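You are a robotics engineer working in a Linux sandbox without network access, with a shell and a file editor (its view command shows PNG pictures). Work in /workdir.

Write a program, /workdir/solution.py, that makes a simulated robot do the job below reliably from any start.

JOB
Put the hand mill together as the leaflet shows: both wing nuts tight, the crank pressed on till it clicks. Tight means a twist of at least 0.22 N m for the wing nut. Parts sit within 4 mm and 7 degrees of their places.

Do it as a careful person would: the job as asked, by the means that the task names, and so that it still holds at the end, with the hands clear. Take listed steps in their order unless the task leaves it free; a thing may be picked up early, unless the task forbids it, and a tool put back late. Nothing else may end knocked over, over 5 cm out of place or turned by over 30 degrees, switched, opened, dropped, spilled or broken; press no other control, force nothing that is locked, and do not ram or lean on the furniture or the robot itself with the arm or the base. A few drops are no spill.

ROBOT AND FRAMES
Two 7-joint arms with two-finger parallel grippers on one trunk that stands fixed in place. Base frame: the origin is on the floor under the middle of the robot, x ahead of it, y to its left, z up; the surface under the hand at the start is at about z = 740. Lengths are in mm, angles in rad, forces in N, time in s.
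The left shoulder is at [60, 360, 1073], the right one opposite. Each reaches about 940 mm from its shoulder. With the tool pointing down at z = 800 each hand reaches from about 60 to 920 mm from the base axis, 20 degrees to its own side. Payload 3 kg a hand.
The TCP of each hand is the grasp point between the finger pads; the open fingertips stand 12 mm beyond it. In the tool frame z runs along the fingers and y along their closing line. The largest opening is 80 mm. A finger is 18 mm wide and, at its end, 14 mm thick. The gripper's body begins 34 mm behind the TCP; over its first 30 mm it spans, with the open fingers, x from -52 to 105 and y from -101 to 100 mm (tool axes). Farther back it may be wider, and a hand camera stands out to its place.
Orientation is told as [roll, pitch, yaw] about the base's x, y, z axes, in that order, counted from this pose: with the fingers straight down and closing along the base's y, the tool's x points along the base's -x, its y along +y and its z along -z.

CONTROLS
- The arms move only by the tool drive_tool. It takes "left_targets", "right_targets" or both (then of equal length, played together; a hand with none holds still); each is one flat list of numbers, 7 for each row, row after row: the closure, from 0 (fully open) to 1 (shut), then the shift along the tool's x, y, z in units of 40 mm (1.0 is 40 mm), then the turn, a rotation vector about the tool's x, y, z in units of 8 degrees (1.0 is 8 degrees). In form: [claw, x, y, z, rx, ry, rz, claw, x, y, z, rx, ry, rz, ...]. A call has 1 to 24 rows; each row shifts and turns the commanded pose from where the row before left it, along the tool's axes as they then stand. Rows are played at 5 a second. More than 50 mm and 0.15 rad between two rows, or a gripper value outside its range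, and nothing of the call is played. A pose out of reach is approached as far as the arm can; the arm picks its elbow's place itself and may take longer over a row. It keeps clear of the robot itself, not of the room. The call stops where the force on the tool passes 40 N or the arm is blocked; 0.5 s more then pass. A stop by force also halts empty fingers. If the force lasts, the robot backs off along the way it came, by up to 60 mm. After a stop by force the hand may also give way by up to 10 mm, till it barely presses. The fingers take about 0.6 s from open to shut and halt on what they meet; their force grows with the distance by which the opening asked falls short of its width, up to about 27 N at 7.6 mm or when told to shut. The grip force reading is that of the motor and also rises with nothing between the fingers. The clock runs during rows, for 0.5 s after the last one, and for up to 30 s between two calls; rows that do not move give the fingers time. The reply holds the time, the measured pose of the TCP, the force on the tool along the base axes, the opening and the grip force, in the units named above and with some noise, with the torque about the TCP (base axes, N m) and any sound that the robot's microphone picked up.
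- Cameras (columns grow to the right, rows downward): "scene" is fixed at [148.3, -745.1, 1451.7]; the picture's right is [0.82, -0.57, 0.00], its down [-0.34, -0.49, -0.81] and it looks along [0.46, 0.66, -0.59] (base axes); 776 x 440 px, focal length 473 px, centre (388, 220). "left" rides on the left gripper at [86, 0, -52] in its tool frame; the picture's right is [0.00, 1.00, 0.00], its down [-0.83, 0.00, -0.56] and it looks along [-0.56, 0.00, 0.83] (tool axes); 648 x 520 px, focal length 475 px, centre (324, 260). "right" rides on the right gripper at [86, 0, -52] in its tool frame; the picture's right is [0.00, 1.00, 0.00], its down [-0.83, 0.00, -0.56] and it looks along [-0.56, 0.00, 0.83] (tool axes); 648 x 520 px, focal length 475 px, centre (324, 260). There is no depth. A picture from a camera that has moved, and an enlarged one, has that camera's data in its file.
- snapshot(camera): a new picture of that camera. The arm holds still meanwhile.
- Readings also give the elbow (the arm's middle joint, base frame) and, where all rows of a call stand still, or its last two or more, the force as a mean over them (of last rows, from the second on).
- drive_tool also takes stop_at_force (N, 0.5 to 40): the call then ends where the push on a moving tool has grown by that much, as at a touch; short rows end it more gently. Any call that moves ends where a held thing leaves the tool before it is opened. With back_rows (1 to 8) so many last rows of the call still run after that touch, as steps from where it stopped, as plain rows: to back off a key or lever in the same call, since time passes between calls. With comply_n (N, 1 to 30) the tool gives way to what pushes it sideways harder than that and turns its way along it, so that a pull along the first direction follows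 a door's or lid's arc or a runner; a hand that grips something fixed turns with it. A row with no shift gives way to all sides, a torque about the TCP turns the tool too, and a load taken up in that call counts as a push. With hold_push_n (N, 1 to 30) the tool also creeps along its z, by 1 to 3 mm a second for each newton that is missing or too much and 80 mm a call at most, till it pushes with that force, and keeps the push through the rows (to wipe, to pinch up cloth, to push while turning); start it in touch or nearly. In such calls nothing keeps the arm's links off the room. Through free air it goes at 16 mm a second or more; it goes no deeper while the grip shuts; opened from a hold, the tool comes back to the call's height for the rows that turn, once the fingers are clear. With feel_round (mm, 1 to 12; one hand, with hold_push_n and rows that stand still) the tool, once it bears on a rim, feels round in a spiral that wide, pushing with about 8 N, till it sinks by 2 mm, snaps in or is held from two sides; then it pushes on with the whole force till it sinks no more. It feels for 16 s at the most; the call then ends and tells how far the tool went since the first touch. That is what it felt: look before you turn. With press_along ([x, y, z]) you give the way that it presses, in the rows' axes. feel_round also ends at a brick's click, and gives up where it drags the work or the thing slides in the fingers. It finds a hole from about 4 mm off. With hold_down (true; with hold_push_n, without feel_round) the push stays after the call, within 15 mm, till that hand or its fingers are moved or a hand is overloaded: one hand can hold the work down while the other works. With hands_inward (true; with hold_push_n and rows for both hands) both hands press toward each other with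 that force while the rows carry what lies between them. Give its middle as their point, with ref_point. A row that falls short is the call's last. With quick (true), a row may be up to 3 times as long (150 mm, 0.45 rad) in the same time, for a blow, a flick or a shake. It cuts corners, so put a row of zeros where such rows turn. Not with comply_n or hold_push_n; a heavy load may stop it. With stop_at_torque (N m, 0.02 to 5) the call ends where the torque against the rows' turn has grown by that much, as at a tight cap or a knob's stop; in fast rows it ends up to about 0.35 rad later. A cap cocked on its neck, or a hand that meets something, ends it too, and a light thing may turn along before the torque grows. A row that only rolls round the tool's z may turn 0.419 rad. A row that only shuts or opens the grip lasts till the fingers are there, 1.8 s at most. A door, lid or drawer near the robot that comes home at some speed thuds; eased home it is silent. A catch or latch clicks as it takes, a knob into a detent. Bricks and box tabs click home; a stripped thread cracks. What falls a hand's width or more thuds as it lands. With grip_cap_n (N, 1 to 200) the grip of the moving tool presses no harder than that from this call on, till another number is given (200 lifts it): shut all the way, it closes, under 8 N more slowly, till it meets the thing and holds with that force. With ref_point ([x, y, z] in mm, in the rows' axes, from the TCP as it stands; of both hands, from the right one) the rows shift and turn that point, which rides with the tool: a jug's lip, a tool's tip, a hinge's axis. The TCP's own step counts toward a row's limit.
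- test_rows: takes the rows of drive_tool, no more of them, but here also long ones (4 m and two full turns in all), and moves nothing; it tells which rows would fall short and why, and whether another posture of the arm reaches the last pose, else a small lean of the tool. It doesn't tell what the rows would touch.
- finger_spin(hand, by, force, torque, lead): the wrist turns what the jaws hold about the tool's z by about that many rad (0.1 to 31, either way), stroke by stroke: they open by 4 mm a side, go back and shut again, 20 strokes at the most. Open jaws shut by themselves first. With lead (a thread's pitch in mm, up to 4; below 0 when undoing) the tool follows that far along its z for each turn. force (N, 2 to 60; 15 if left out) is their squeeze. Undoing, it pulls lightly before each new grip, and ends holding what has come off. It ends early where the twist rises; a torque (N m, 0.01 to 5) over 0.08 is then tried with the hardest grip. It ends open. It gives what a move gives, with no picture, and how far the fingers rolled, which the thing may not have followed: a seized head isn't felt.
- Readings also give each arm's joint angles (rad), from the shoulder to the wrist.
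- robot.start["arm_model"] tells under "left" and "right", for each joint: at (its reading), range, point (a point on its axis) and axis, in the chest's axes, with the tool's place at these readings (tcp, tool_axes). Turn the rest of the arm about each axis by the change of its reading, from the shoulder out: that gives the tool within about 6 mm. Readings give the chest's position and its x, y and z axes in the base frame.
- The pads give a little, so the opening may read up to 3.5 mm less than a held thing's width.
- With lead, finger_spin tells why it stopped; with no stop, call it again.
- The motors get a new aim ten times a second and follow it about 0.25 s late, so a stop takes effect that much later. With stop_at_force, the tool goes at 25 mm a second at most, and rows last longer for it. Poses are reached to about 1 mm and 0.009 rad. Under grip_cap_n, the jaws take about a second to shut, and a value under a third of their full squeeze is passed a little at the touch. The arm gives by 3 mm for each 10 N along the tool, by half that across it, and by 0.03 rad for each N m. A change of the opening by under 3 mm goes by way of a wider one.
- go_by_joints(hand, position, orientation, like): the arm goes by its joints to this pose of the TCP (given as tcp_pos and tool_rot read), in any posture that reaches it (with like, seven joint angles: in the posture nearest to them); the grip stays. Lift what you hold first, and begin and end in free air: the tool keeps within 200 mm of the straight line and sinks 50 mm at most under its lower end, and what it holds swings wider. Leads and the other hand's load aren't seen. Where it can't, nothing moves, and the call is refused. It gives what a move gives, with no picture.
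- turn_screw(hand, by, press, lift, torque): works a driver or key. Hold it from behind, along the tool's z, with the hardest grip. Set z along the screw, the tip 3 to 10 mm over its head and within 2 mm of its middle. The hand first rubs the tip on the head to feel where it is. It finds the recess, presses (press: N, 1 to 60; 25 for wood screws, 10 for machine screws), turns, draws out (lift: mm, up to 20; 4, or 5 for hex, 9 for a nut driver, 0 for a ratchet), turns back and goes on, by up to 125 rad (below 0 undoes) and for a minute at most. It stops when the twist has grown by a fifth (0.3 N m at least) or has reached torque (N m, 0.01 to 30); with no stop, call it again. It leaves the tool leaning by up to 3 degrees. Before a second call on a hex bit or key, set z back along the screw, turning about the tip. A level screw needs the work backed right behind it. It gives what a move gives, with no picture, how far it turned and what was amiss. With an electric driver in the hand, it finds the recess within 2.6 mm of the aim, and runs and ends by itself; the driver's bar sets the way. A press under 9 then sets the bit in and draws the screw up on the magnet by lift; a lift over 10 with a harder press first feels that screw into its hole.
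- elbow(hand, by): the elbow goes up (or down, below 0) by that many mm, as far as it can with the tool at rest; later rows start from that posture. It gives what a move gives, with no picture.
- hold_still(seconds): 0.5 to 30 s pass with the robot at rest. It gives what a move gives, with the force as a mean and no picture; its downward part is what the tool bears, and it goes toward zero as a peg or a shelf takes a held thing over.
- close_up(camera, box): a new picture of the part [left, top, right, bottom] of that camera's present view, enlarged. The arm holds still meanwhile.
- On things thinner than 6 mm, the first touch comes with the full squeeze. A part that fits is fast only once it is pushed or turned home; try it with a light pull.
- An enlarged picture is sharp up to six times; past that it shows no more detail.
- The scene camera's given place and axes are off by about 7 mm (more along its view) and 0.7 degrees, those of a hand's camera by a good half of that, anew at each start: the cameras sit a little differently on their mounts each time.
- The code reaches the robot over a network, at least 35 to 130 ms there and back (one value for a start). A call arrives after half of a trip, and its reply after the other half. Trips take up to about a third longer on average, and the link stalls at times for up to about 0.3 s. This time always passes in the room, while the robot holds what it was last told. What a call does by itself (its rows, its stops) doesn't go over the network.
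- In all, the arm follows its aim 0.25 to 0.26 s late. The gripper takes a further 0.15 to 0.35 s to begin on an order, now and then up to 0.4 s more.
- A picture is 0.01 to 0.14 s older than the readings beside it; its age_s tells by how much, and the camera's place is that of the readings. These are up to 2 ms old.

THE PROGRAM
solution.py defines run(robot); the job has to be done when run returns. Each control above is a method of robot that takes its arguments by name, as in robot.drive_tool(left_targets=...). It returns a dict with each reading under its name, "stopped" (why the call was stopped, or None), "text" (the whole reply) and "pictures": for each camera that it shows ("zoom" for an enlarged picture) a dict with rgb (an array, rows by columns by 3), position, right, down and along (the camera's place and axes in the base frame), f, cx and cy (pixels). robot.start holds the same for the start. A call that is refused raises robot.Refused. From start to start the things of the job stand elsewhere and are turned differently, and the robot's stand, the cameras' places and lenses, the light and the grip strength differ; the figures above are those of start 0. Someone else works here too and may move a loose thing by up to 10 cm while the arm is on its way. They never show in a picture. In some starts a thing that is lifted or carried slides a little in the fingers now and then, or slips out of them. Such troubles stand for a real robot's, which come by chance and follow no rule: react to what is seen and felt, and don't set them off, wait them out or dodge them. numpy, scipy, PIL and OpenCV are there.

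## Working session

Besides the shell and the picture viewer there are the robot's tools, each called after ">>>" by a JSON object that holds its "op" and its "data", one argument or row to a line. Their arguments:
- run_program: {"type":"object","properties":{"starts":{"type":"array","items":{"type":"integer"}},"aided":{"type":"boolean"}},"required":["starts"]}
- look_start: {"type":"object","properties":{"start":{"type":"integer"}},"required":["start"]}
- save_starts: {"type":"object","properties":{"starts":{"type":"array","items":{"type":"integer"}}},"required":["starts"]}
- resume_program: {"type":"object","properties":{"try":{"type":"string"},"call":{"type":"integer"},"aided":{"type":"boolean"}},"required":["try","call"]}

Start 0 reads:
time_s: 0.0
left_tcp_pos: [600.0, 286.0, 1145.0]
left_tool_rot: [0.0, 0.0, 0.0]
left_force: [0.7, 0.3, -0.2]
left_torque: [0.03, 0.03, -0.02]
left_opening: 79.9
left_grasp_force: 0.1
left_joint angles: [0.089, -0.051, 0.045, 1.937, 0.002, 1.255, 0.134]
left_elbow: [127.4, 353.8, 1393.3]
right_tcp_pos: [533.4, -192.1, 1167.0]
right_tool_rot: [0.0, 0.0, 0.0]
right_force: [0.8, -0.4, -0.3]
right_torque: [0.02, 0.0, -0.02]
right_opening: 80.4
right_grasp_force: 0.0
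right_joint angles: [0.216, -0.188, 0.115, 2.033, 0.023, 1.297, 0.323]
right_elbow: [80.3, -344.5, 1399.0]
chest position: [-0.0, -0.0, 1073.1]
chest axes: [[1.0, 0.0, 0.0], [0.0, 1.0, 0.0], [0.0, 0.0, 1.0]]
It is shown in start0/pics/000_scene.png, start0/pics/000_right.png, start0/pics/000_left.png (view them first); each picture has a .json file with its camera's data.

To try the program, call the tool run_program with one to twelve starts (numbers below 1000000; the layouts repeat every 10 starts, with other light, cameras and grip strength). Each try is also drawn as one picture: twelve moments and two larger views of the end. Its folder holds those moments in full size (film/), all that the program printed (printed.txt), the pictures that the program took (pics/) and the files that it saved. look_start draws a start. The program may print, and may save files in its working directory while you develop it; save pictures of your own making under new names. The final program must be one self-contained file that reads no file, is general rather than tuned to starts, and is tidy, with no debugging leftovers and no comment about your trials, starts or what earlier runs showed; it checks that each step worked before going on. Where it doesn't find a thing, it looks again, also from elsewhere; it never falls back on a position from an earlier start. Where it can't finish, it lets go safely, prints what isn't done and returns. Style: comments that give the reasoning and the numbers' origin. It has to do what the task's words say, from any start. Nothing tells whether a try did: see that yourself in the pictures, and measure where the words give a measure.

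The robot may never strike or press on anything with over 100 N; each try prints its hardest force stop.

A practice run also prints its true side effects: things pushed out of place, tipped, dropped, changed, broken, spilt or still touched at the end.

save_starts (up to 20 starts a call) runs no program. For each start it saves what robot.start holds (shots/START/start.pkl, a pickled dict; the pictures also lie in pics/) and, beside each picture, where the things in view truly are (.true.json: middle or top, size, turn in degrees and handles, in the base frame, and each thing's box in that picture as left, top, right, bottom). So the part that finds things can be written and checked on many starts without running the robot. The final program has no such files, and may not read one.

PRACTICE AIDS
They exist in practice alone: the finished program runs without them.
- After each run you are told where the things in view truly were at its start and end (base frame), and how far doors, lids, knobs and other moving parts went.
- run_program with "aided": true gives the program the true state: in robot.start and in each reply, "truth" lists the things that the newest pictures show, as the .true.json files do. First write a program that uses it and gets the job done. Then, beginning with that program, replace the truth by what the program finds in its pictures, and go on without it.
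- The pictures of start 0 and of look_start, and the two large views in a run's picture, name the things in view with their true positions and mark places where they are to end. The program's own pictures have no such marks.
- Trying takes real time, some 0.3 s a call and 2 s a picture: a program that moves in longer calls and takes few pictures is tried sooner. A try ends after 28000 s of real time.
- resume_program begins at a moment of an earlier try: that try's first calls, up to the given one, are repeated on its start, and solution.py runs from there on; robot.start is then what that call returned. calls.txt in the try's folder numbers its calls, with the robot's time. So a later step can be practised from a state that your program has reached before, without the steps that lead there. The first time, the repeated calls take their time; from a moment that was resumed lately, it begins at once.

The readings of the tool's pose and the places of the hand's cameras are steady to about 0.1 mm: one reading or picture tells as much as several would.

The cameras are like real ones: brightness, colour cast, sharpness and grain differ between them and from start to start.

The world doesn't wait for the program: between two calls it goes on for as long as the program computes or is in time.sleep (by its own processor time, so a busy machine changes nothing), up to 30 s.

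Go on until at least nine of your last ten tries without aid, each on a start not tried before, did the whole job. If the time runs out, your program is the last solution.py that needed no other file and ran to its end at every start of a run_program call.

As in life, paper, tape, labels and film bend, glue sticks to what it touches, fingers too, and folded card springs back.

```bash
cd /workdir; ls -laR . | head -50; cat start0/pics/*.json; nproc; free -g; python3 -V
```

```text
.:
total 16
drwxr-xr-x  4 agent agent 4096 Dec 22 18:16 .
drwxr-xr-x 22 root  root  4096 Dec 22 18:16 ..
drwxr-xr-x  2 agent agent 4096 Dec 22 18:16 pics
drwxr-xr-x  3 agent agent 4096 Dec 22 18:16 start0

./pics:
total 8
drwxr-xr-x 2 agent agent 4096 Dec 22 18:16 .
drwxr-xr-x 4 agent agent 4096 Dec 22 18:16 ..

./start0:
total 12
drwxr-xr-x 3 agent agent 4096 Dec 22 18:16 .
drwxr-xr-x 4 agent agent 4096 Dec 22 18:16 ..
drwxr-xr-x 2 agent agent 4096 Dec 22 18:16 pics

./start0/pics:
total 1240
drwxr-xr-x 2 agent agent   4096 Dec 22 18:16 .
drwxr-xr-x 3 agent agent   4096 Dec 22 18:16 ..
-rw-r--r-- 1 agent agent    195 Jan  1  1970 000_left.json
-rw-r--r-- 1 agent agent 392796 Jan  1  1970 000_left.png
-rw-r--r-- 1 agent agent    196 Jan  1  1970 000_right.json
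-rw-r--r-- 1 agent agent 379624 Jan  1  1970 000_right.png
-rw-r--r-- 1 agent agent    197 Jan  1  1970 000_scene.json
-rw-r--r-- 1 agent agent 474725 Jan  1  1970 000_scene.png
{"position": [513.8, 285.9, 1197.0], "right": [0.0007, 1.0, -0.0003], "down": [0.8276, -0.0004, 0.5614], "along": [0.5614, -0.0006, -0.8276], "f": 474.9, "cx": 324.0, "cy": 260.0, "age_s": 0.045}{"position": [447.2, -191.4, 1218.4], "right": [0.0006, 1.0, -0.0001], "down": [0.8275, -0.0005, 0.5614], "along": [0.5614, -0.0004, -0.8275], "f": 474.9, "cx": 324.0, "cy": 260.0, "age_s": 0.038}{"position": [148.3, -745.1, 1451.7], "right": [0.8226, -0.5686, 0.0], "down": [-0.3354, -0.4853, -0.8075], "along": [0.4591, 0.6643, -0.5899], "f": 472.8, "cx": 388.0, "cy": 220.0, "age_s": 0.045}2
               total        used        free      shared  buff/cache   available
Mem:               3           0           3           0           0           3
Swap:              0           0           0
Python 3.13.15
```

View /workdir/start0/pics/000_scene.png

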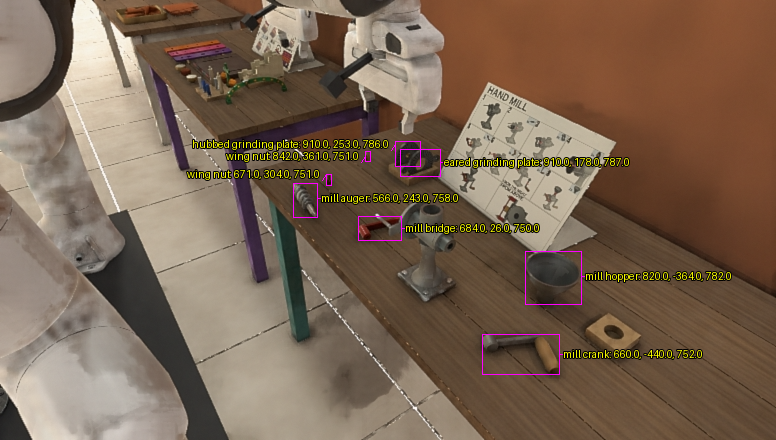

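View /workdir/start0/pics/000_right.png

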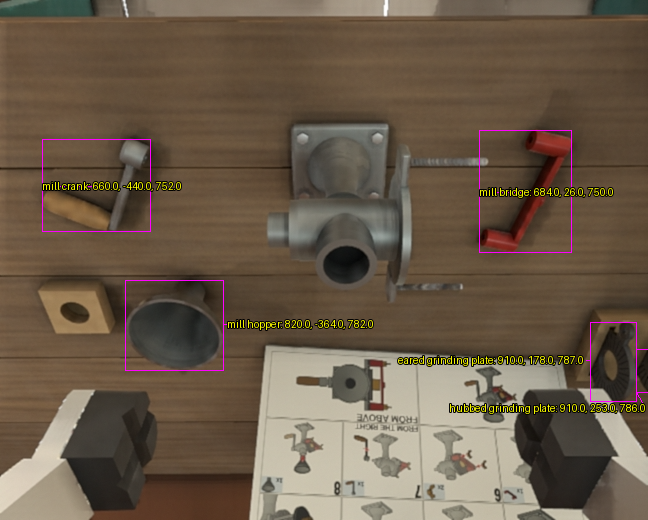

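View /workdir/start0/pics/000_left.png

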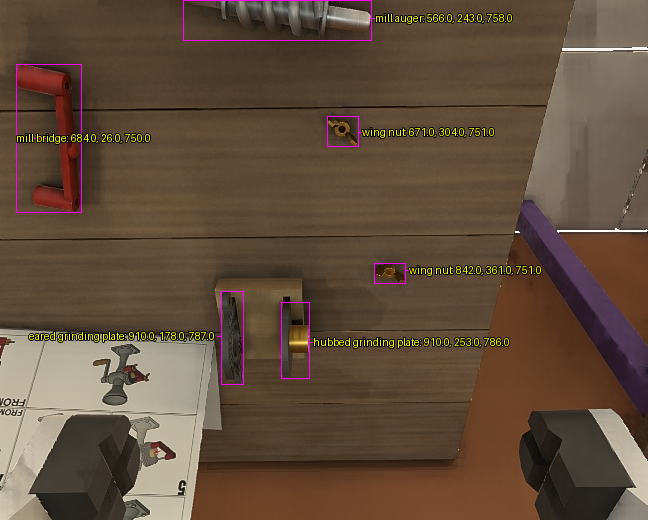

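>>> {"op": "save_starts", "data": {
  "starts": [0,1,2,3,4,5,6,7,8,9]
}}

```text
shots/0: start.pkl, pics/000_scene.true.json, pics/000_right.true.json, pics/000_left.true.json
shots/1: start.pkl, pics/000_scene.true.json, pics/000_right.true.json, pics/000_left.true.json
shots/2: start.pkl, pics/000_scene.true.json, pics/000_right.true.json, pics/000_left.true.json
shots/3: start.pkl, pics/000_scene.true.json, pics/000_right.true.json, pics/000_left.true.json
shots/4: start.pkl, pics/000_scene.true.json, pics/000_right.true.json, pics/000_left.true.json
shots/5: start.pkl, pics/000_scene.true.json, pics/000_right.true.json, pics/000_left.true.json
shots/6: start.pkl, pics/000_scene.true.json, pics/000_right.true.json, pics/000_left.true.json
shots/7: start.pkl, pics/000_scene.true.json, pics/000_right.true.json, pics/000_left.true.json
shots/8: start.pkl, pics/000_scene.true.json, pics/000_right.true.json, pics/000_left.true.json
shots/9: start.pkl, pics/000_scene.true.json, pics/000_right.true.json, pics/000_left.true.json
```

```bash
cd /workdir; cat > solution.py <<'E'
import numpy as np
def run(robot):
    s=robot.start
    for k,v in s.items():
        if k!='pictures': print(k,v)
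    print([a for a in dir(robot) if not a.startswith('_')])
    r=robot.close_up(camera='scene',box=[430,70,630,260])
    print(r['text'])
    r=robot.close_up(camera='scene',box=[380,190,480,310])
    r=robot.close_up(camera='right',box=[250,100,510,310])
    r=robot.close_up(camera='right',box=[240,335,560,520])
E
pip list 2>/dev/null
```

```text
(no output)
```

>>> {"op": "run_program", "data": {
  "starts": [0],
  "aided": true
}}

```text
start 0: the program ran to its end; ended at 0 s after 4 calls; force stops 0; side effects: none; picture: runs/002_start0/film.png
truly, at the start (base frame, mm): mill auger middle [566.0, 243.0, 758.0], turned -13.0 degrees; eared grinding plate middle [910.0, 178.0, 787.0], turned 0.0 degrees; hubbed grinding plate middle [910.0, 253.0, 786.0], turned 121.0 degrees; mill bridge middle [684.0, 26.0, 750.0], turned 73.0 degrees; mill hopper middle [820.0, -364.0, 782.0], turned 80.0 degrees; wing nut middle [842.0, 361.0, 751.0], turned -107.0 degrees; wing nut middle [671.0, 304.0, 751.0], turned -131.0 degrees; mill crank middle [660.0, -440.0, 752.0], turned 153.0 degrees
truly, at the end (base frame, mm): mill auger middle [566.0, 243.0, 758.0], turned -13.0 degrees; eared grinding plate middle [910.0, 178.0, 787.0], turned 0.0 degrees; hubbed grinding plate middle [910.0, 253.0, 786.0], turned 121.0 degrees; mill bridge middle [684.0, 26.0, 750.0], turned 73.0 degrees; mill hopper middle [820.0, -364.0, 782.0], turned 80.0 degrees; wing nut middle [842.0, 361.0, 751.0], turned -107.0 degrees; wing nut middle [671.0, 304.0, 751.0], turned -131.0 degrees; mill crank middle [660.0, -440.0, 752.0], turned 153.0 degrees
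7.0], 'yaw': 0.0, 'tilt': 90, 'foot_top_z': [744.0, 831.0]}, {'name': 'hubbed grinding plate', 'centre': [910.0, 253.0, 786.0], 'size': [85.0, 85.0, 28.0], 'yaw': 121.0, 'tilt': 90, 'foot_top_z': [744.0, 829.0]}, {'name': 'mill bridge', 'centre': [684.0, 26.0, 750.0], 'size': [19.0, 139.0, 43.0], 'yaw': 73.0, 'tilt': 90, 'foot_top_z': [740.0, 759.0]}, {'name': 'mill hopper', 'centre': [820.0, -364.0, 782.0], 'size': [104.0, 104.0, 85.0], 'yaw': 80.0, 'tilt': 0, 'foot_top_z': [740.0, 825.0]}, {'name': 'wing nut', 'centre': [842.0, 361.0, 751.0], 'size': [36.0, 15.0, 22.0], 'yaw': -107.0, 'tilt': 0, 'foot_top_z': [740.0, 762.0]}, {'name': 'wing nut', 'centre': [671.0, 304.0, 751.0], 'size': [36.0, 15.0, 22.0], 'yaw': -131.0, 'tilt': 0, 'foot_top_z': [740.0, 762.0]}, {'name': 'mill crank', 'centre': [660.0, -440.0, 752.0], 'size': [120.0, 26.0, 85.0], 'yaw': 153.0, 'tilt': 90, 'foot_top_z': [739.0, 766.0]}]
arm_model {'left': {'at': [0.08954, -0.05061, 0.04573, 1.93679, 0.00244, 1.25524, 0.13456], 'range': [[-2.86234, 2.86234], [-1.72788, 1.72788], [-2.86234, 2.86234], [0.10472, 3.03687], [-2.86234, 2.86234], [-0.57596, 3.12414], [-3.64774, 2.07694]], 'point': [[60.0, 360.0, 0.0], [60.0, 360.0, 0.0], [44.1, 361.4, 315.6], [125.7, 350.3, 319.8], [512.8, 297.8, 279.1], [512.8, 297.8, 279.1], [600.0, 286.0, 172.1]], 'axis': [[0.0, 0.0, -1.0], [0.0893, 0.996, 0.0], [0.0504, -0.0045, -0.9987], [0.1347, 0.9909, 0.0023], [-0.9421, 0.1274, 0.3102], [0.134, 0.991, 0.0], [-0.0001, 0.0, 1.0]], 'slides': [False, False, False, False, False, False, False], 'tcp': [600.0, 286.0, 72.1], 'tool_axes': [[-1.0, -0.0001, -0.0001], [-0.0001, 1.0, 0.0], [0.0001, 0.0, -1.0]]}, 'right': {'at': [0.21625, -0.1885, 0.11502, 2.03278, 0.02234, 1.29626, 0.32323], 'range': [[-2.86234, 2.86234], [-1.72788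, 1.72788], [-2.86234, 2.86234], [0.10472, 3.03687], [-2.86234, 2.86234], [-0.57596, 3.12414], [-3.64774, 2.07694]], 'point': [[60.0, -360.0, 0.0], [60.0, -360.0, 0.0], [2.2, -372.7, 310.4], [78.8, -346.2, 325.8], [449.9, -220.0, 301.0], [449.9, -220.0, 301.0], [533.3, -192.0, 194.0]], 'axis': [[0.0, 0.0, 1.0], [-0.2146, 0.9767, 0.0], [-0.183, -0.0402, 0.9823], [-0.3232, 0.9461, -0.0215], [0.9127, 0.3057, -0.2712], [-0.3176, 0.9482, 0.0], [-0.0002, 0.0, -1.0]], 'slides': [False, False, False, False, False, False, False], 'tcp': [533.3, -192.0, 94.0], 'tool_axes': [[-1.0, 0.0, 0.0002], [0.0, 1.0, 0.0], [-0.0002, 0.0, -1.0]]}}
['Refused', 'start']
2.32 times; it has an f, cx and cy of its own
```

```bash
cd /workdir; find runs | head -50; cat runs/002_start0/printed.txt | cut -c1-1500; cat runs/002_start0/calls.txt; cat shots/0/pics/000_scene.true.json; python3 -c "
import numpy, scipy, cv2, PIL; print(numpy.__version__, scipy.__version__, cv2.__version__, PIL.__version__)
import importlib
for m in ['matplotlib','skimage','numba','torch','sklearn']:
    try: importlib.import_module(m); print(m,'ok')
    except Exception as e: print(m,'no')
"
```

```text
runs
runs/002_start0
runs/002_start0/film
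runs/002_start0/film/01_0s.png
runs/002_start0/film/11_0s.png
runs/002_start0/film/09_0s.png
runs/002_start0/film/03_0s.png
runs/002_start0/film/06_0s.png
runs/002_start0/film/02_0s.png
runs/002_start0/film/00_0s.png
runs/002_start0/film/04_0s.png
runs/002_start0/film/10_0s.png
runs/002_start0/film/08_0s.png
runs/002_start0/film/07_0s.png
runs/002_start0/film/05_0s.png
runs/002_start0/calls.txt
runs/002_start0/solution.py
runs/002_start0/printed.txt
runs/002_start0/pics
runs/002_start0/pics/004_zoom.png
runs/002_start0/pics/000_scene.png
runs/002_start0/pics/003_zoom.json
runs/002_start0/pics/000_left.json
runs/002_start0/pics/000_left.png
runs/002_start0/pics/002_zoom.json
runs/002_start0/pics/000_scene.json
runs/002_start0/pics/000_right.png
runs/002_start0/pics/001_zoom.png
runs/002_start0/pics/001_zoom.json
runs/002_start0/pics/004_zoom.json
runs/002_start0/pics/003_zoom.png
runs/002_start0/pics/002_zoom.png
runs/002_start0/pics/000_right.json
runs/002_start0/film.png
stopped None
text time_s: 0.0
left_tcp_pos: [600.0, 286.0, 1145.0]
left_tool_rot: [0.0, 0.0, 0.0]
left_force: [0.7, 0.3, -0.2]
left_torque: [0.03, 0.03, -0.02]
left_opening: 79.9
left_grasp_force: 0.1
left_joint angles: [0.089, -0.051, 0.045, 1.937, 0.002, 1.255, 0.134]
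left_elbow: [127.4, 353.8, 1393.3]
right_tcp_pos: [533.4, -192.1, 1167.0]
right_tool_rot: [0.0, 0.0, 0.0]
right_force: [0.8, -0.4, -0.3]
right_torque: [0.02, 0.0, -0.02]
right_opening: 80.4
right_grasp_force: 0.0
right_joint angles: [0.216, -0.188, 0.115, 2.033, 0.023, 1.297, 0.323]
right_elbow: [80.3, -344.5, 1399.0]
chest position: [-0.0, -0.0, 1073.1]
chest axes: [[1.0, 0.0, 0.0], [0.0, 1.0, 0.0], [0.0, 0.0, 1.0]]
time_s 0.0
left_tcp_pos [600.0, 286.0, 1145.0]
left_tool_rot [0.0, 0.0, 0.0]
left_force [0.7, 0.3, -0.2]
left_torque [0.03, 0.03, -0.02]
left_opening 79.9
left_grasp_force 0.1
left_joint angles [0.089, -0.051, 0.045, 1.937, 0.002, 1.255, 0.134]
left_elbow [127.4, 353.8, 1393.3]
right_tcp_pos [533.4, -192.1, 1167.0]
right_tool_rot [0.0, 0.0, 0.0]
right_force [0.8, -0.4, -0.3]
right_torque [0.02, 0.0, -0.02]
right_opening 80.4
right_grasp_force 0.0
right_joint angles [0.216, -0.188, 0.115, 2.033, 0.023, 1.297, 0.323]
right_elbow [80.3, -344.5, 1399.0]
chest position [-0.0, -0.0, 1073.1]
chest axes [[1.0, 0.0, 0.0], [0.0, 1.0, 0.0], [0.0, 0.0, 1.0]]
truth [{'name': 'mill auger', 'centre': [566.0, 243.0, 758.0], 'size': [36.0, 36.0, 166.0], 'yaw': -13.0, 'tilt': 90, 'foot_top_z': [740.0, 776.0]}, {'name': 'eared grinding plate', 'centre': [910.0, 178.0, 787.0], 'size': [87.0, 142.0, 7.0], 'yaw': 0.0, 'tilt': 90, 'foot_top_z': [744.0, 831.0]}, {'name': 'hubbed grinding plate', 'centre': [910.0, 253.0, 786.0], 'size': [85.0, 85.0, 28.0], 'yaw': 121.0, 'tilt': 90, 'foot_top_z': [744.0, 829.0]}, {'name': 'mill bridge', 'centre': [684.0, 26.0, 750.0], 'size': [19.0, 139.0, 43.0], 'yaw': 73.0, 'tilt': 90, 'foot_top_z': [740.0, 759.0]}, {'name': 'mill hopper', 'centre': [820.0, -364.0, 782.0], 'size': [104.0, 104.0, 85.0], 'yaw': 80.0, 'tilt': 0, 'foot_top_z': [740.0,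 825.0]}, {'name': 'wing nut', 'centre': [842.0, 361.0, 751.0], 'size': [36.0, 15.0, 22.0], 'yaw': -107.0, 'tilt': 0, 'foot_top_z': [740.0, 762.0]}, {'name': 'wing nut', 'centre': [671.0, 304.0, 751.0], 'size': [36.0, 15.0, 22.0], 'yaw': -131.0, 'tilt': 0, 'foot_top_z': [740.0, 762.0]}, {'name': 'mill crank', 'centre': [660.0, -440.0, 752.0], 'size': [120.0, 26.0, 85.0], 'yaw': 153.0, 'tilt': 90, 'foot_top_z': [739.0, 766.0]}]
arm_model {'left': {'at': [0.08954, -0.05061, 0.04573, 1.93679, 0.00244, 1.25524, 0.13456], 'range': [[-2.86234, 2.86234], [-1.72788, 1.72788], [-2.86234, 2.86234], [0.10472, 3.03687], [-2.86234, 2.86234], [-0.57596, 3.12414], [-3.64774, 2.07694]], 'point': [[60.0, 360.0, 0.0], [60.0, 360.0, 0.0], [44.1, 361.4, 315.6], [125.7, 350.3, 319.8], [512.8, 297.8, 279.1], [512.8, 297.8, 279.1], [600.0, 286.0, 172.1]], 'axis': [[0.0, 0.0, -1.0], [0.0893, 0.996, 0.0], [0.0504, -0.0045, -0.9987], [0.1347, 0.9909, 0.0023], [-0.9421, 0.1274, 0.3102], [0.134, 0.991, 0.0], [-0.0001, 0.0, 1.0]], 'slides': [False, False, False, False, False, False, False], 'tcp': [600.0, 286.0, 72.1], 'tool_axes': [[-1.0, -0.0001, -0.0001], [-0.0001, 1.0, 0.0], [0.0001, 0.0, -1.0]]}, 'right': {'at': [0.21625, -0.1885, 0.11502, 2.03278, 0.02234, 1.29626, 0.32323], 'range': [[-2.86234, 2.86234], [-1.72788, 1.72788], [-2.86234, 2.86234], [0.10472, 3.03687], [-2.86234, 2.86234], [-0.57596, 3.12414], [-3.64774, 2.07694]], 'point': [[60.0, -360.0, 0.0], [60.0, -360.0, 0.0], [2.2, -372.7, 310.4], [78.8, -346.2, 325.8], [449.9, -220.0, 301.0], [449.9, -220.0, 301.0], [533.3, -192.0, 194.0]], 'axis': [[0.0, 0.0, 1.0], [-0.2146, 0.9767, 0.0], [-0.183, -0.0402, 0.9823], [-0.3232, 0.9461, -0.0215], [0.9127, 0.3057, -0.2712], [-0.3176, 0.9482, 0.0], [-0.0002, 0.0, -1.0]], 'slides': [False, False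, False, False, False, False, False], 'tcp': [533.3, -192.0, 94.0], 'tool_axes': [[-1.0, 0.0, 0.0002], [0.0, 1.0, 0.0], [-0.0002,
['Refused', 'start']
2.32 times; it has an f, cx and cy of its own
1 0.1 s close_up
2 0.1 s close_up
3 0.2 s close_up
4 0.2 s close_up
{"time_s": 0.0, "things": [{"name": "mill auger", "centre": [566.0, 243.0, 758.0], "size": [36.0, 36.0, 166.0], "yaw": -13.0, "tilt": 90, "foot_top_z": [740.0, 776.0], "box": [293, 183, 317, 217]}, {"name": "eared grinding plate", "centre": [910.0, 178.0, 787.0], "size": [87.0, 142.0, 7.0], "yaw": 0.0, "tilt": 90, "foot_top_z": [744.0, 831.0], "box": [400, 149, 440, 176]}, {"name": "hubbed grinding plate", "centre": [910.0, 253.0, 786.0], "size": [85.0, 85.0, 28.0], "yaw": 121.0, "tilt": 90, "foot_top_z": [744.0, 829.0], "box": [395, 141, 420, 166]}, {"name": "mill bridge", "centre": [684.0, 26.0, 750.0], "size": [19.0, 139.0, 43.0], "yaw": 73.0, "tilt": 90, "foot_top_z": [740.0, 759.0], "box": [358, 216, 401, 240]}, {"name": "mill hopper", "centre": [820.0, -364.0, 782.0], "size": [104.0, 104.0, 85.0], "yaw": 80.0, "tilt": 0, "foot_top_z": [740.0, 825.0], "box": [525, 251, 581, 304]}, {"name": "wing nut", "centre": [842.0, 361.0, 751.0], "size": [36.0, 15.0, 22.0], "yaw": -107.0, "tilt": 0, "foot_top_z": [740.0, 762.0], "box": [365, 151, 370, 161]}, {"name": "wing nut", "centre": [671.0, 304.0, 751.0], "size": [36.0, 15.0, 22.0], "yaw": -131.0, "tilt": 0, "foot_top_z": [740.0, 762.0], "box": [326, 174, 331, 185]}, {"name": "mill crank", "centre": [660.0, -440.0, 752.0], "size": [120.0, 26.0, 85.0], "yaw": 153.0, "tilt": 90, "foot_top_z": [739.0, 766.0], "box": [482, 334, 559, 374]}]}2.3.5 1.16.1 4.12.0 12.3.0
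matplotlib no
skimage no
numba no
torch no
sklearn no
```

View /workdir/runs/002_start0/pics/001_zoom.png

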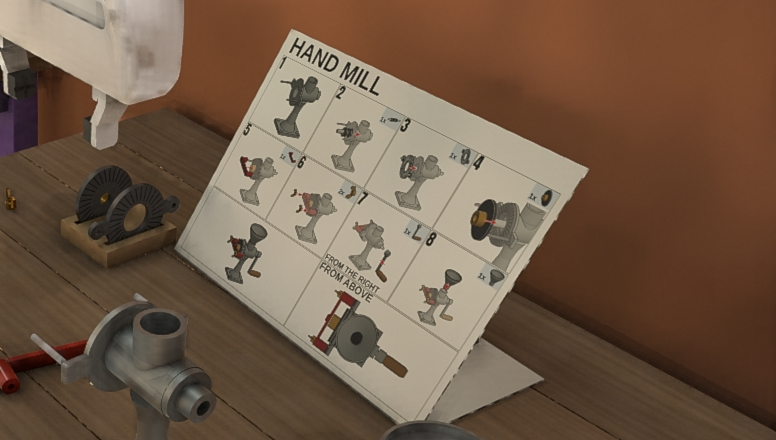

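View /workdir/runs/002_start0/pics/003_zoom.png

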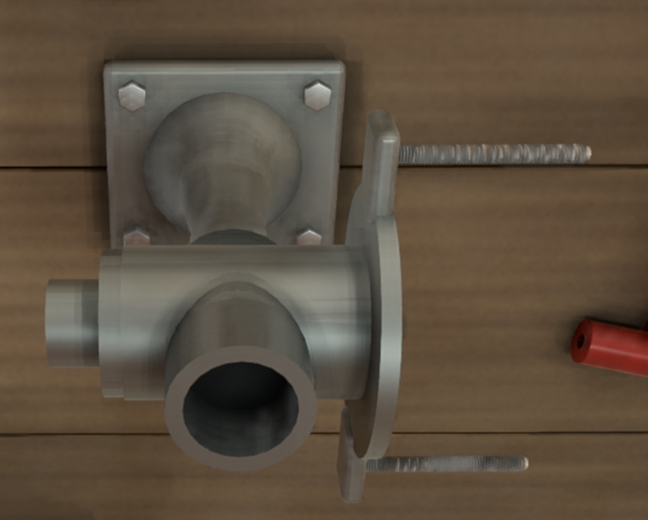

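View /workdir/runs/002_start0/film.png

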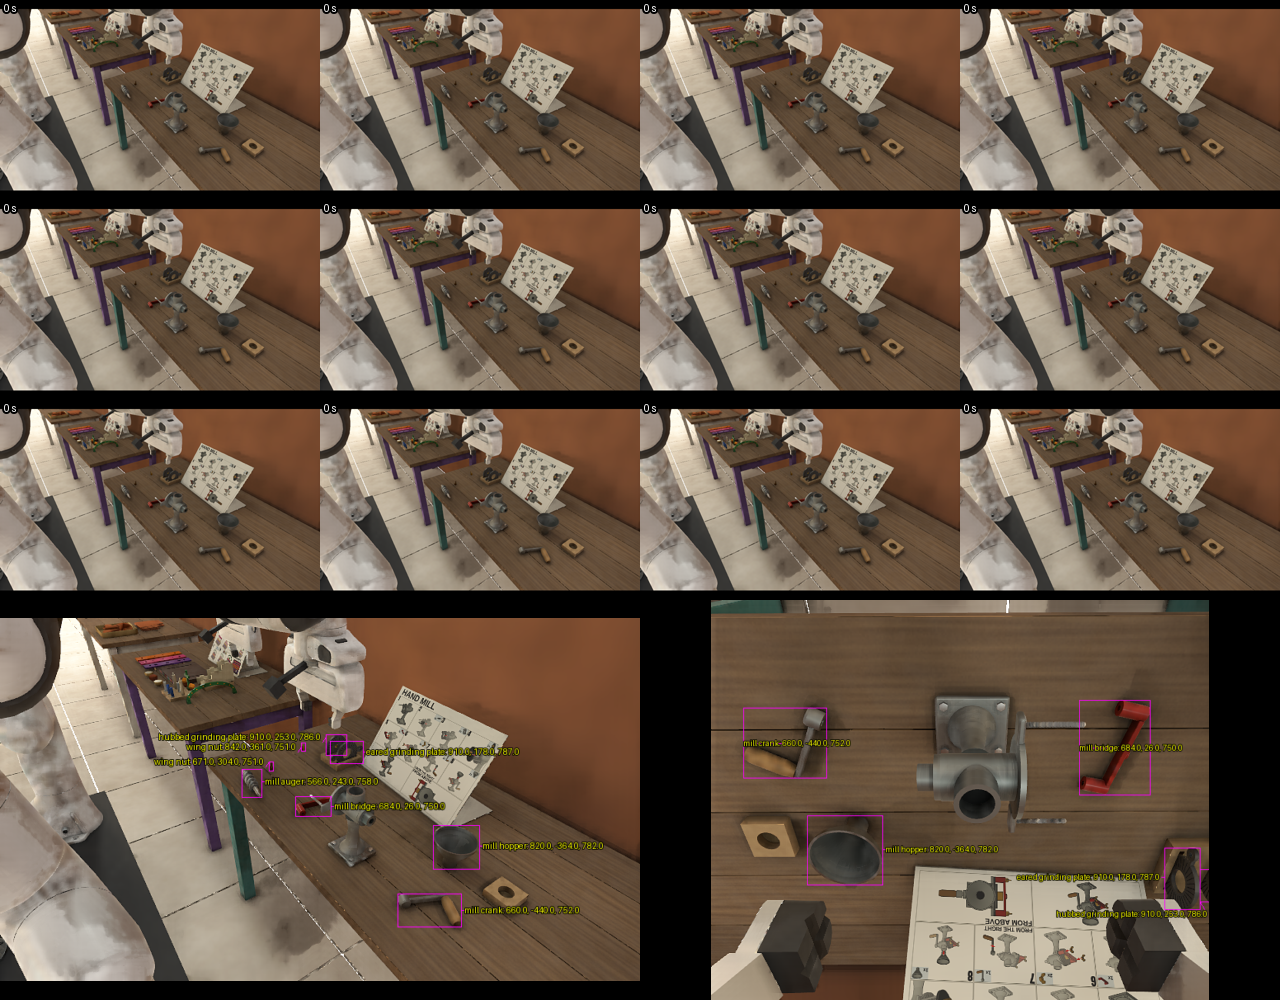

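```bash
cd /workdir; mkdir -p v; cat > mont.py <<'E'
import sys,cv2,numpy as np
def mont(files,out,cols=3,w=None):
    ims=[cv2.imread(f) if isinstance(f,str) else f for f in files]
    if w: ims=[cv2.resize(i,(w,int(i.shape[0]*w/i.shape[1])),interpolation=cv2.INTER_AREA if w<i.shape[1] else cv2.INTER_CUBIC) for i in ims]
    H=max(i.shape[0] for i in ims);W=max(i.shape[1] for i in ims)
    rows=(len(ims)+cols-1)//cols
    M=np.zeros((rows*H,cols*W,3),np.uint8)
    for k,i in enumerate(ims):
        M[k//cols*H:k//cols*H+i.shape[0],k%cols*W:k%cols*W+i.shape[1]]=i
        if isinstance(files[k],str):
            cv2.putText(M,'/'.join(files[k].split('/')[-3::2]),(k%cols*W+3,k//cols*H+14),0,0.45,(0,255,255),1)
    cv2.imwrite(out,M)
if __name__=='__main__':
    mont(sys.argv[4:],sys.argv[1],int(sys.argv[2]),int(sys.argv[3]) or None)
E
python3 mont.py v/a.png 2 0 shots/{1,2,3,4,5,6}/pics/000_scene.png
python3 mont.py v/b.png 4 480 shots/{1,2,3,4,5,6}/pics/000_{right,left}.png
python3 - <<'E'
import json,pickle
for s in range(10):
    d=pickle.load(open(f'shots/{s}/start.pkl','rb'))
    print(s,d['left_tcp_pos'],d['left_tool_rot'],d['right_tcp_pos'],d['right_tool_rot'],d['chest position'],[ (k,round(p['f'],1)) for k,p in d['pictures'].items()],d['pictures']['scene']['position'])
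    for t in json.load(open(f'shots/{s}/pics/000_scene.true.json'))['things']:
        print('    ',t['name'],t['centre'],t['size'],t['yaw'],t['tilt'],t['foot_top_z'])
E
```

```text
0 [600.0, 286.0, 1145.0] [0.0, 0.0, 0.0] [533.4, -192.1, 1167.0] [0.0, 0.0, 0.0] [-0.0, -0.0, 1073.1] [('scene', 472.8), ('right', 474.9), ('left', 474.9)] [ 148.3 -745.1 1451.7]
     mill auger [566.0, 243.0, 758.0] [36.0, 36.0, 166.0] -13.0 90 [740.0, 776.0]
     eared grinding plate [910.0, 178.0, 787.0] [87.0, 142.0, 7.0] 0.0 90 [744.0, 831.0]
     hubbed grinding plate [910.0, 253.0, 786.0] [85.0, 85.0, 28.0] 121.0 90 [744.0, 829.0]
     mill bridge [684.0, 26.0, 750.0] [19.0, 139.0, 43.0] 73.0 90 [740.0, 759.0]
     mill hopper [820.0, -364.0, 782.0] [104.0, 104.0, 85.0] 80.0 0 [740.0, 825.0]
     wing nut [842.0, 361.0, 751.0] [36.0, 15.0, 22.0] -107.0 0 [740.0, 762.0]
     wing nut [671.0, 304.0, 751.0] [36.0, 15.0, 22.0] -131.0 0 [740.0, 762.0]
     mill crank [660.0, -440.0, 752.0] [120.0, 26.0, 85.0] 153.0 90 [739.0, 766.0]
1 [599.4, 276.1, 1142.1] [0.0, 0.0, 0.0] [562.4, -328.9, 1188.9] [0.0, 0.0, 0.0] [0.0, -0.1, 1073.0] [('scene', 453.9), ('right', 474.9), ('left', 474.9)] [ 602.8 -711.4 1656.3]
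     mill auger [680.0, 192.0, 758.0] [36.0, 36.0, 166.0] 24.0 90 [740.0, 776.0]
     eared grinding plate [910.0, 178.0, 787.0] [87.0, 142.0, 7.0] 0.0 90 [744.0, 831.0]
     hubbed grinding plate [910.0, 253.0, 786.0] [85.0, 85.0, 28.0] 121.0 90 [744.0, 829.0]
     mill bridge [648.0, -4.0, 750.0] [19.0, 139.0, 43.0] 90.0 90 [740.0, 759.0]
     mill hopper [775.0, -390.0, 782.0] [104.0, 104.0, 85.0] 115.0 0 [740.0, 825.0]
     wing nut [780.0, 205.0, 751.0] [36.0, 15.0, 22.0] -25.0 0 [740.0, 762.0]
     wing nut [606.0, -60.0, 751.0] [36.0, 15.0, 22.0] 26.0 0 [740.0, 762.0]
     mill crank [596.0, -394.0, 752.0] [120.0, 26.0, 85.0] 179.0 90 [739.0, 766.0]
2 [550.8, 339.4, 1118.3] [0.0, 0.0, 0.0] [570.3, -167.9, 1137.3] [0.0, 0.0, 0.0] [-0.1, -0.0, 1073.0] [('scene', 499.6), ('right', 474.9), ('left', 474.9)] [ 534.5  268.9 1842.8]
     mill auger [611.0, 302.0, 758.0] [36.0, 36.0, 166.0] -32.0 90 [740.0, 776.0]
     eared grinding plate [910.0, 278.0, 787.0] [87.0, 142.0, 7.0] 0.0 90 [744.0, 831.0]
     hubbed grinding plate [910.0, 353.0, 786.0] [85.0, 85.0, 28.0] 121.0 90 [744.0, 829.0]
     mill bridge [746.0, 64.0, 750.0] [19.0, 139.0, 43.0] 96.0 90 [740.0, 759.0]
     mill hopper [809.0, -251.0, 782.0] [104.0, 104.0, 85.0] 15.0 0 [740.0, 825.0]
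     wing nut [717.0, 133.0, 751.0] [36.0, 15.0, 22.0] 10.0 0 [740.0, 762.0]
     wing nut [593.0, 109.0, 751.0] [36.0, 15.0, 22.0] -99.0 0 [740.0, 762.0]
     mill crank [589.0, -306.0, 752.0] [120.0, 26.0, 85.0] 177.0 90 [739.0, 766.0]
3 [430.7, 355.4, 1153.1] [0.0, 0.0, 0.0] [601.6, -159.9, 1090.4] [0.0, 0.0, 0.0] [-0.0, 0.1, 1073.1] [('scene', 604.4), ('right', 474.9), ('left', 474.9)] [ 116.5  877.5 2327. ]
     mill auger [570.0, 293.0, 758.0] [36.0, 36.0, 166.0] -6.0 90 [740.0, 776.0]
     eared grinding plate [910.0, 278.0, 787.0] [87.0, 142.0, 7.0] 0.0 90 [744.0, 831.0]
     hubbed grinding plate [910.0, 353.0, 786.0] [85.0, 85.0, 28.0] 121.0 90 [744.0, 829.0]
     mill bridge [745.0, 165.0, 750.0] [19.0, 139.0, 43.0] 80.0 90 [740.0, 759.0]
     mill hopper [735.0, -197.0, 782.0] [104.0, 104.0, 85.0] 38.0 0 [740.0, 825.0]
     wing nut [680.0, 86.0, 751.0] [36.0, 15.0, 22.0] 167.0 0 [740.0, 762.0]
     wing nut [794.0, 376.0, 751.0] [36.0, 15.0, 22.0] 69.0 0 [740.0, 762.0]
     mill crank [694.0, -396.0, 752.0] [120.0, 26.0, 85.0] 162.0 90 [739.0, 766.0]
4 [592.1, 363.4, 1125.5] [0.0, 0.0, 0.0] [533.6, -185.1, 1180.9] [0.0, 0.0, 0.0] [0.0, 0.1, 1073.0] [('scene', 430.1), ('right', 474.9), ('left', 474.9)] [ 297.8 -825.  1422.3]
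     mill auger [609.0, 233.0, 758.0] [36.0, 36.0, 166.0] 0.0 90 [740.0, 776.0]
     eared grinding plate [910.0, 178.0, 787.0] [87.0, 142.0, 7.0] 0.0 90 [744.0, 831.0]
     hubbed grinding plate [910.0, 253.0, 786.0] [85.0, 85.0, 28.0] 121.0 90 [744.0, 829.0]
     mill bridge [629.0, -1.0, 750.0] [19.0, 139.0, 43.0] 81.0 90 [740.0, 759.0]
     mill hopper [653.0, -335.0, 782.0] [104.0, 104.0, 85.0] 161.0 0 [740.0, 825.0]
     wing nut [658.0, 82.0, 751.0] [36.0, 15.0, 22.0] -88.0 0 [740.0, 762.0]
     wing nut [739.0, 298.0, 751.0] [36.0, 15.0, 22.0] 163.0 0 [740.0, 762.0]
     mill crank [668.0, -486.0, 752.0] [120.0, 26.0, 85.0] -177.0 90 [739.0, 766.0]
5 [523.2, 339.4, 1120.4] [0.0, 0.0, 0.0] [605.0, -186.6, 1106.2] [0.0, 0.0, 0.0] [0.0, -0.1, 1073.1] [('scene', 604.4), ('right', 474.9), ('left', 474.9)] [  11.1 -796.4 2334.2]
     mill auger [583.0, 255.0, 758.0] [36.0, 36.0, 166.0] 20.0 90 [740.0, 776.0]
     eared grinding plate [910.0, 228.0, 787.0] [87.0, 142.0, 7.0] 0.0 90 [744.0, 831.0]
     hubbed grinding plate [910.0, 303.0, 786.0] [85.0, 85.0, 28.0] 121.0 90 [744.0, 829.0]
     mill bridge [708.0, 74.0, 750.0] [19.0, 139.0, 43.0] 113.0 90 [740.0, 759.0]
     mill hopper [786.0, -242.0, 782.0] [104.0, 104.0, 85.0] -42.0 0 [740.0, 825.0]
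     wing nut [814.0, 347.0, 751.0] [36.0, 15.0, 22.0] 79.0 0 [740.0, 762.0]
     wing nut [685.0, 336.0, 751.0] [36.0, 15.0, 22.0] 153.0 0 [740.0, 762.0]
     mill crank [606.0, -380.0, 752.0] [120.0, 26.0, 85.0] -153.0 90 [739.0, 766.0]
6 [542.6, 372.1, 1103.0] [0.0, 0.0, 0.0] [584.5, -187.3, 1193.0] [0.0, 0.0, 0.0] [-0.0, 0.1, 1073.1] [('scene', 494.5), ('right', 474.9), ('left', 474.9)] [ 618.6 -816.7 1481.7]
     mill auger [610.0, 287.0, 758.0] [36.0, 36.0, 166.0] 3.0 90 [740.0, 776.0]
     eared grinding plate [960.0, 228.0, 787.0] [87.0, 142.0, 7.0] 0.0 90 [744.0, 831.0]
     hubbed grinding plate [960.0, 303.0, 786.0] [85.0, 85.0, 28.0] 121.0 90 [744.0, 829.0]
     mill bridge [740.0, 26.0, 750.0] [19.0, 139.0, 43.0] 90.0 90 [740.0, 759.0]
     mill hopper [796.0, -176.0, 782.0] [104.0, 104.0, 85.0] 39.0 0 [740.0, 825.0]
     wing nut [814.0, 117.0, 751.0] [36.0, 15.0, 22.0] 159.0 0 [740.0, 762.0]
     wing nut [715.0, 265.0, 751.0] [36.0, 15.0, 22.0] -33.0 0 [740.0, 762.0]
     mill crank [740.0, -338.0, 752.0] [120.0, 26.0, 85.0] 166.0 90 [739.0, 766.0]
7 [492.8, 331.4, 1109.4] [0.0, 0.0, 0.0] [593.2, -144.4, 1189.3] [0.0, 0.0, 0.0] [-0.0, 0.1, 1072.9] [('scene', 604.4), ('right', 474.9), ('left', 474.9)] [  151.  -1257.8  2030.8]
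     mill auger [596.0, 328.0, 758.0] [36.0, 36.0, 166.0] 2.0 90 [740.0, 776.0]
     eared grinding plate [910.0, 278.0, 787.0] [87.0, 142.0, 7.0] 0.0 90 [744.0, 831.0]
     hubbed grinding plate [910.0, 353.0, 786.0] [85.0, 85.0, 28.0] 121.0 90 [744.0, 829.0]
     mill bridge [731.0, 166.0, 750.0] [19.0, 139.0, 43.0] 80.0 90 [740.0, 759.0]
     mill hopper [745.0, -209.0, 782.0] [104.0, 104.0, 85.0] -20.0 0 [740.0, 825.0]
     wing nut [767.0, 403.0, 751.0] [36.0, 15.0, 22.0] -113.0 0 [740.0, 762.0]
     wing nut [586.0, 60.0, 751.0] [36.0, 15.0, 22.0] -116.0 0 [740.0, 762.0]
     mill crank [693.0, -398.0, 752.0] [120.0, 26.0, 85.0] 148.0 90 [739.0, 766.0]
8 [602.1, 327.4, 1151.4] [0.0, 0.0, 0.0] [543.0, -143.1, 1109.5] [0.0, 0.0, 0.0] [-0.0, -0.2, 1072.9] [('scene', 410.6), ('right', 474.9), ('left', 474.9)] [ 537.7 -529.2 1693.9]
     mill auger [678.0, 280.0, 758.0] [36.0, 36.0, 166.0] -6.0 90 [740.0, 776.0]
     eared grinding plate [910.0, 228.0, 787.0] [87.0, 142.0, 7.0] 0.0 90 [744.0, 831.0]
     hubbed grinding plate [910.0, 303.0, 786.0] [85.0, 85.0, 28.0] 121.0 90 [744.0, 829.0]
     mill bridge [622.0, 72.0, 750.0] [19.0, 139.0, 43.0] 84.0 90 [740.0, 759.0]
     mill hopper [813.0, -296.0, 782.0] [104.0, 104.0, 85.0] 100.0 0 [740.0, 825.0]
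     wing nut [794.0, 122.0, 751.0] [36.0, 15.0, 22.0] 151.0 0 [740.0, 762.0]
     wing nut [782.0, 301.0, 751.0] [36.0, 15.0, 22.0] 12.0 0 [740.0, 762.0]
     mill crank [631.0, -345.0, 752.0] [120.0, 26.0, 85.0] 173.0 90 [739.0, 766.0]
9 [424.9, 422.2, 1139.3] [0.0, 0.0, 0.0] [650.3, -90.0, 1115.4] [0.0, 0.0, 0.0] [0.0, 0.1, 1072.9] [('scene', 480.6), ('right', 474.9), ('left', 474.9)] [ 421.1  777.6 1564.4]
     mill auger [591.0, 399.0, 758.0] [36.0, 36.0, 166.0] 4.0 90 [740.0, 776.0]
     eared grinding plate [910.0, 378.0, 787.0] [87.0, 142.0, 7.0] 0.0 90 [744.0, 831.0]
     hubbed grinding plate [910.0, 453.0, 786.0] [85.0, 85.0, 28.0] 121.0 90 [744.0, 829.0]
     mill bridge [633.0, 252.0, 750.0] [19.0, 139.0, 43.0] 104.0 90 [740.0, 759.0]
     mill hopper [722.0, -117.0, 782.0] [104.0, 104.0, 85.0] -27.0 0 [740.0, 825.0]
     wing nut [646.0, 119.0, 751.0] [36.0, 15.0, 22.0] 12.0 0 [740.0, 762.0]
     wing nut [820.0, 315.0, 751.0] [36.0, 15.0, 22.0] -98.0 0 [740.0, 762.0]
     mill crank [609.0, -293.0, 752.0] [120.0, 26.0, 85.0] 160.0 90 [739.0, 766.0]
```

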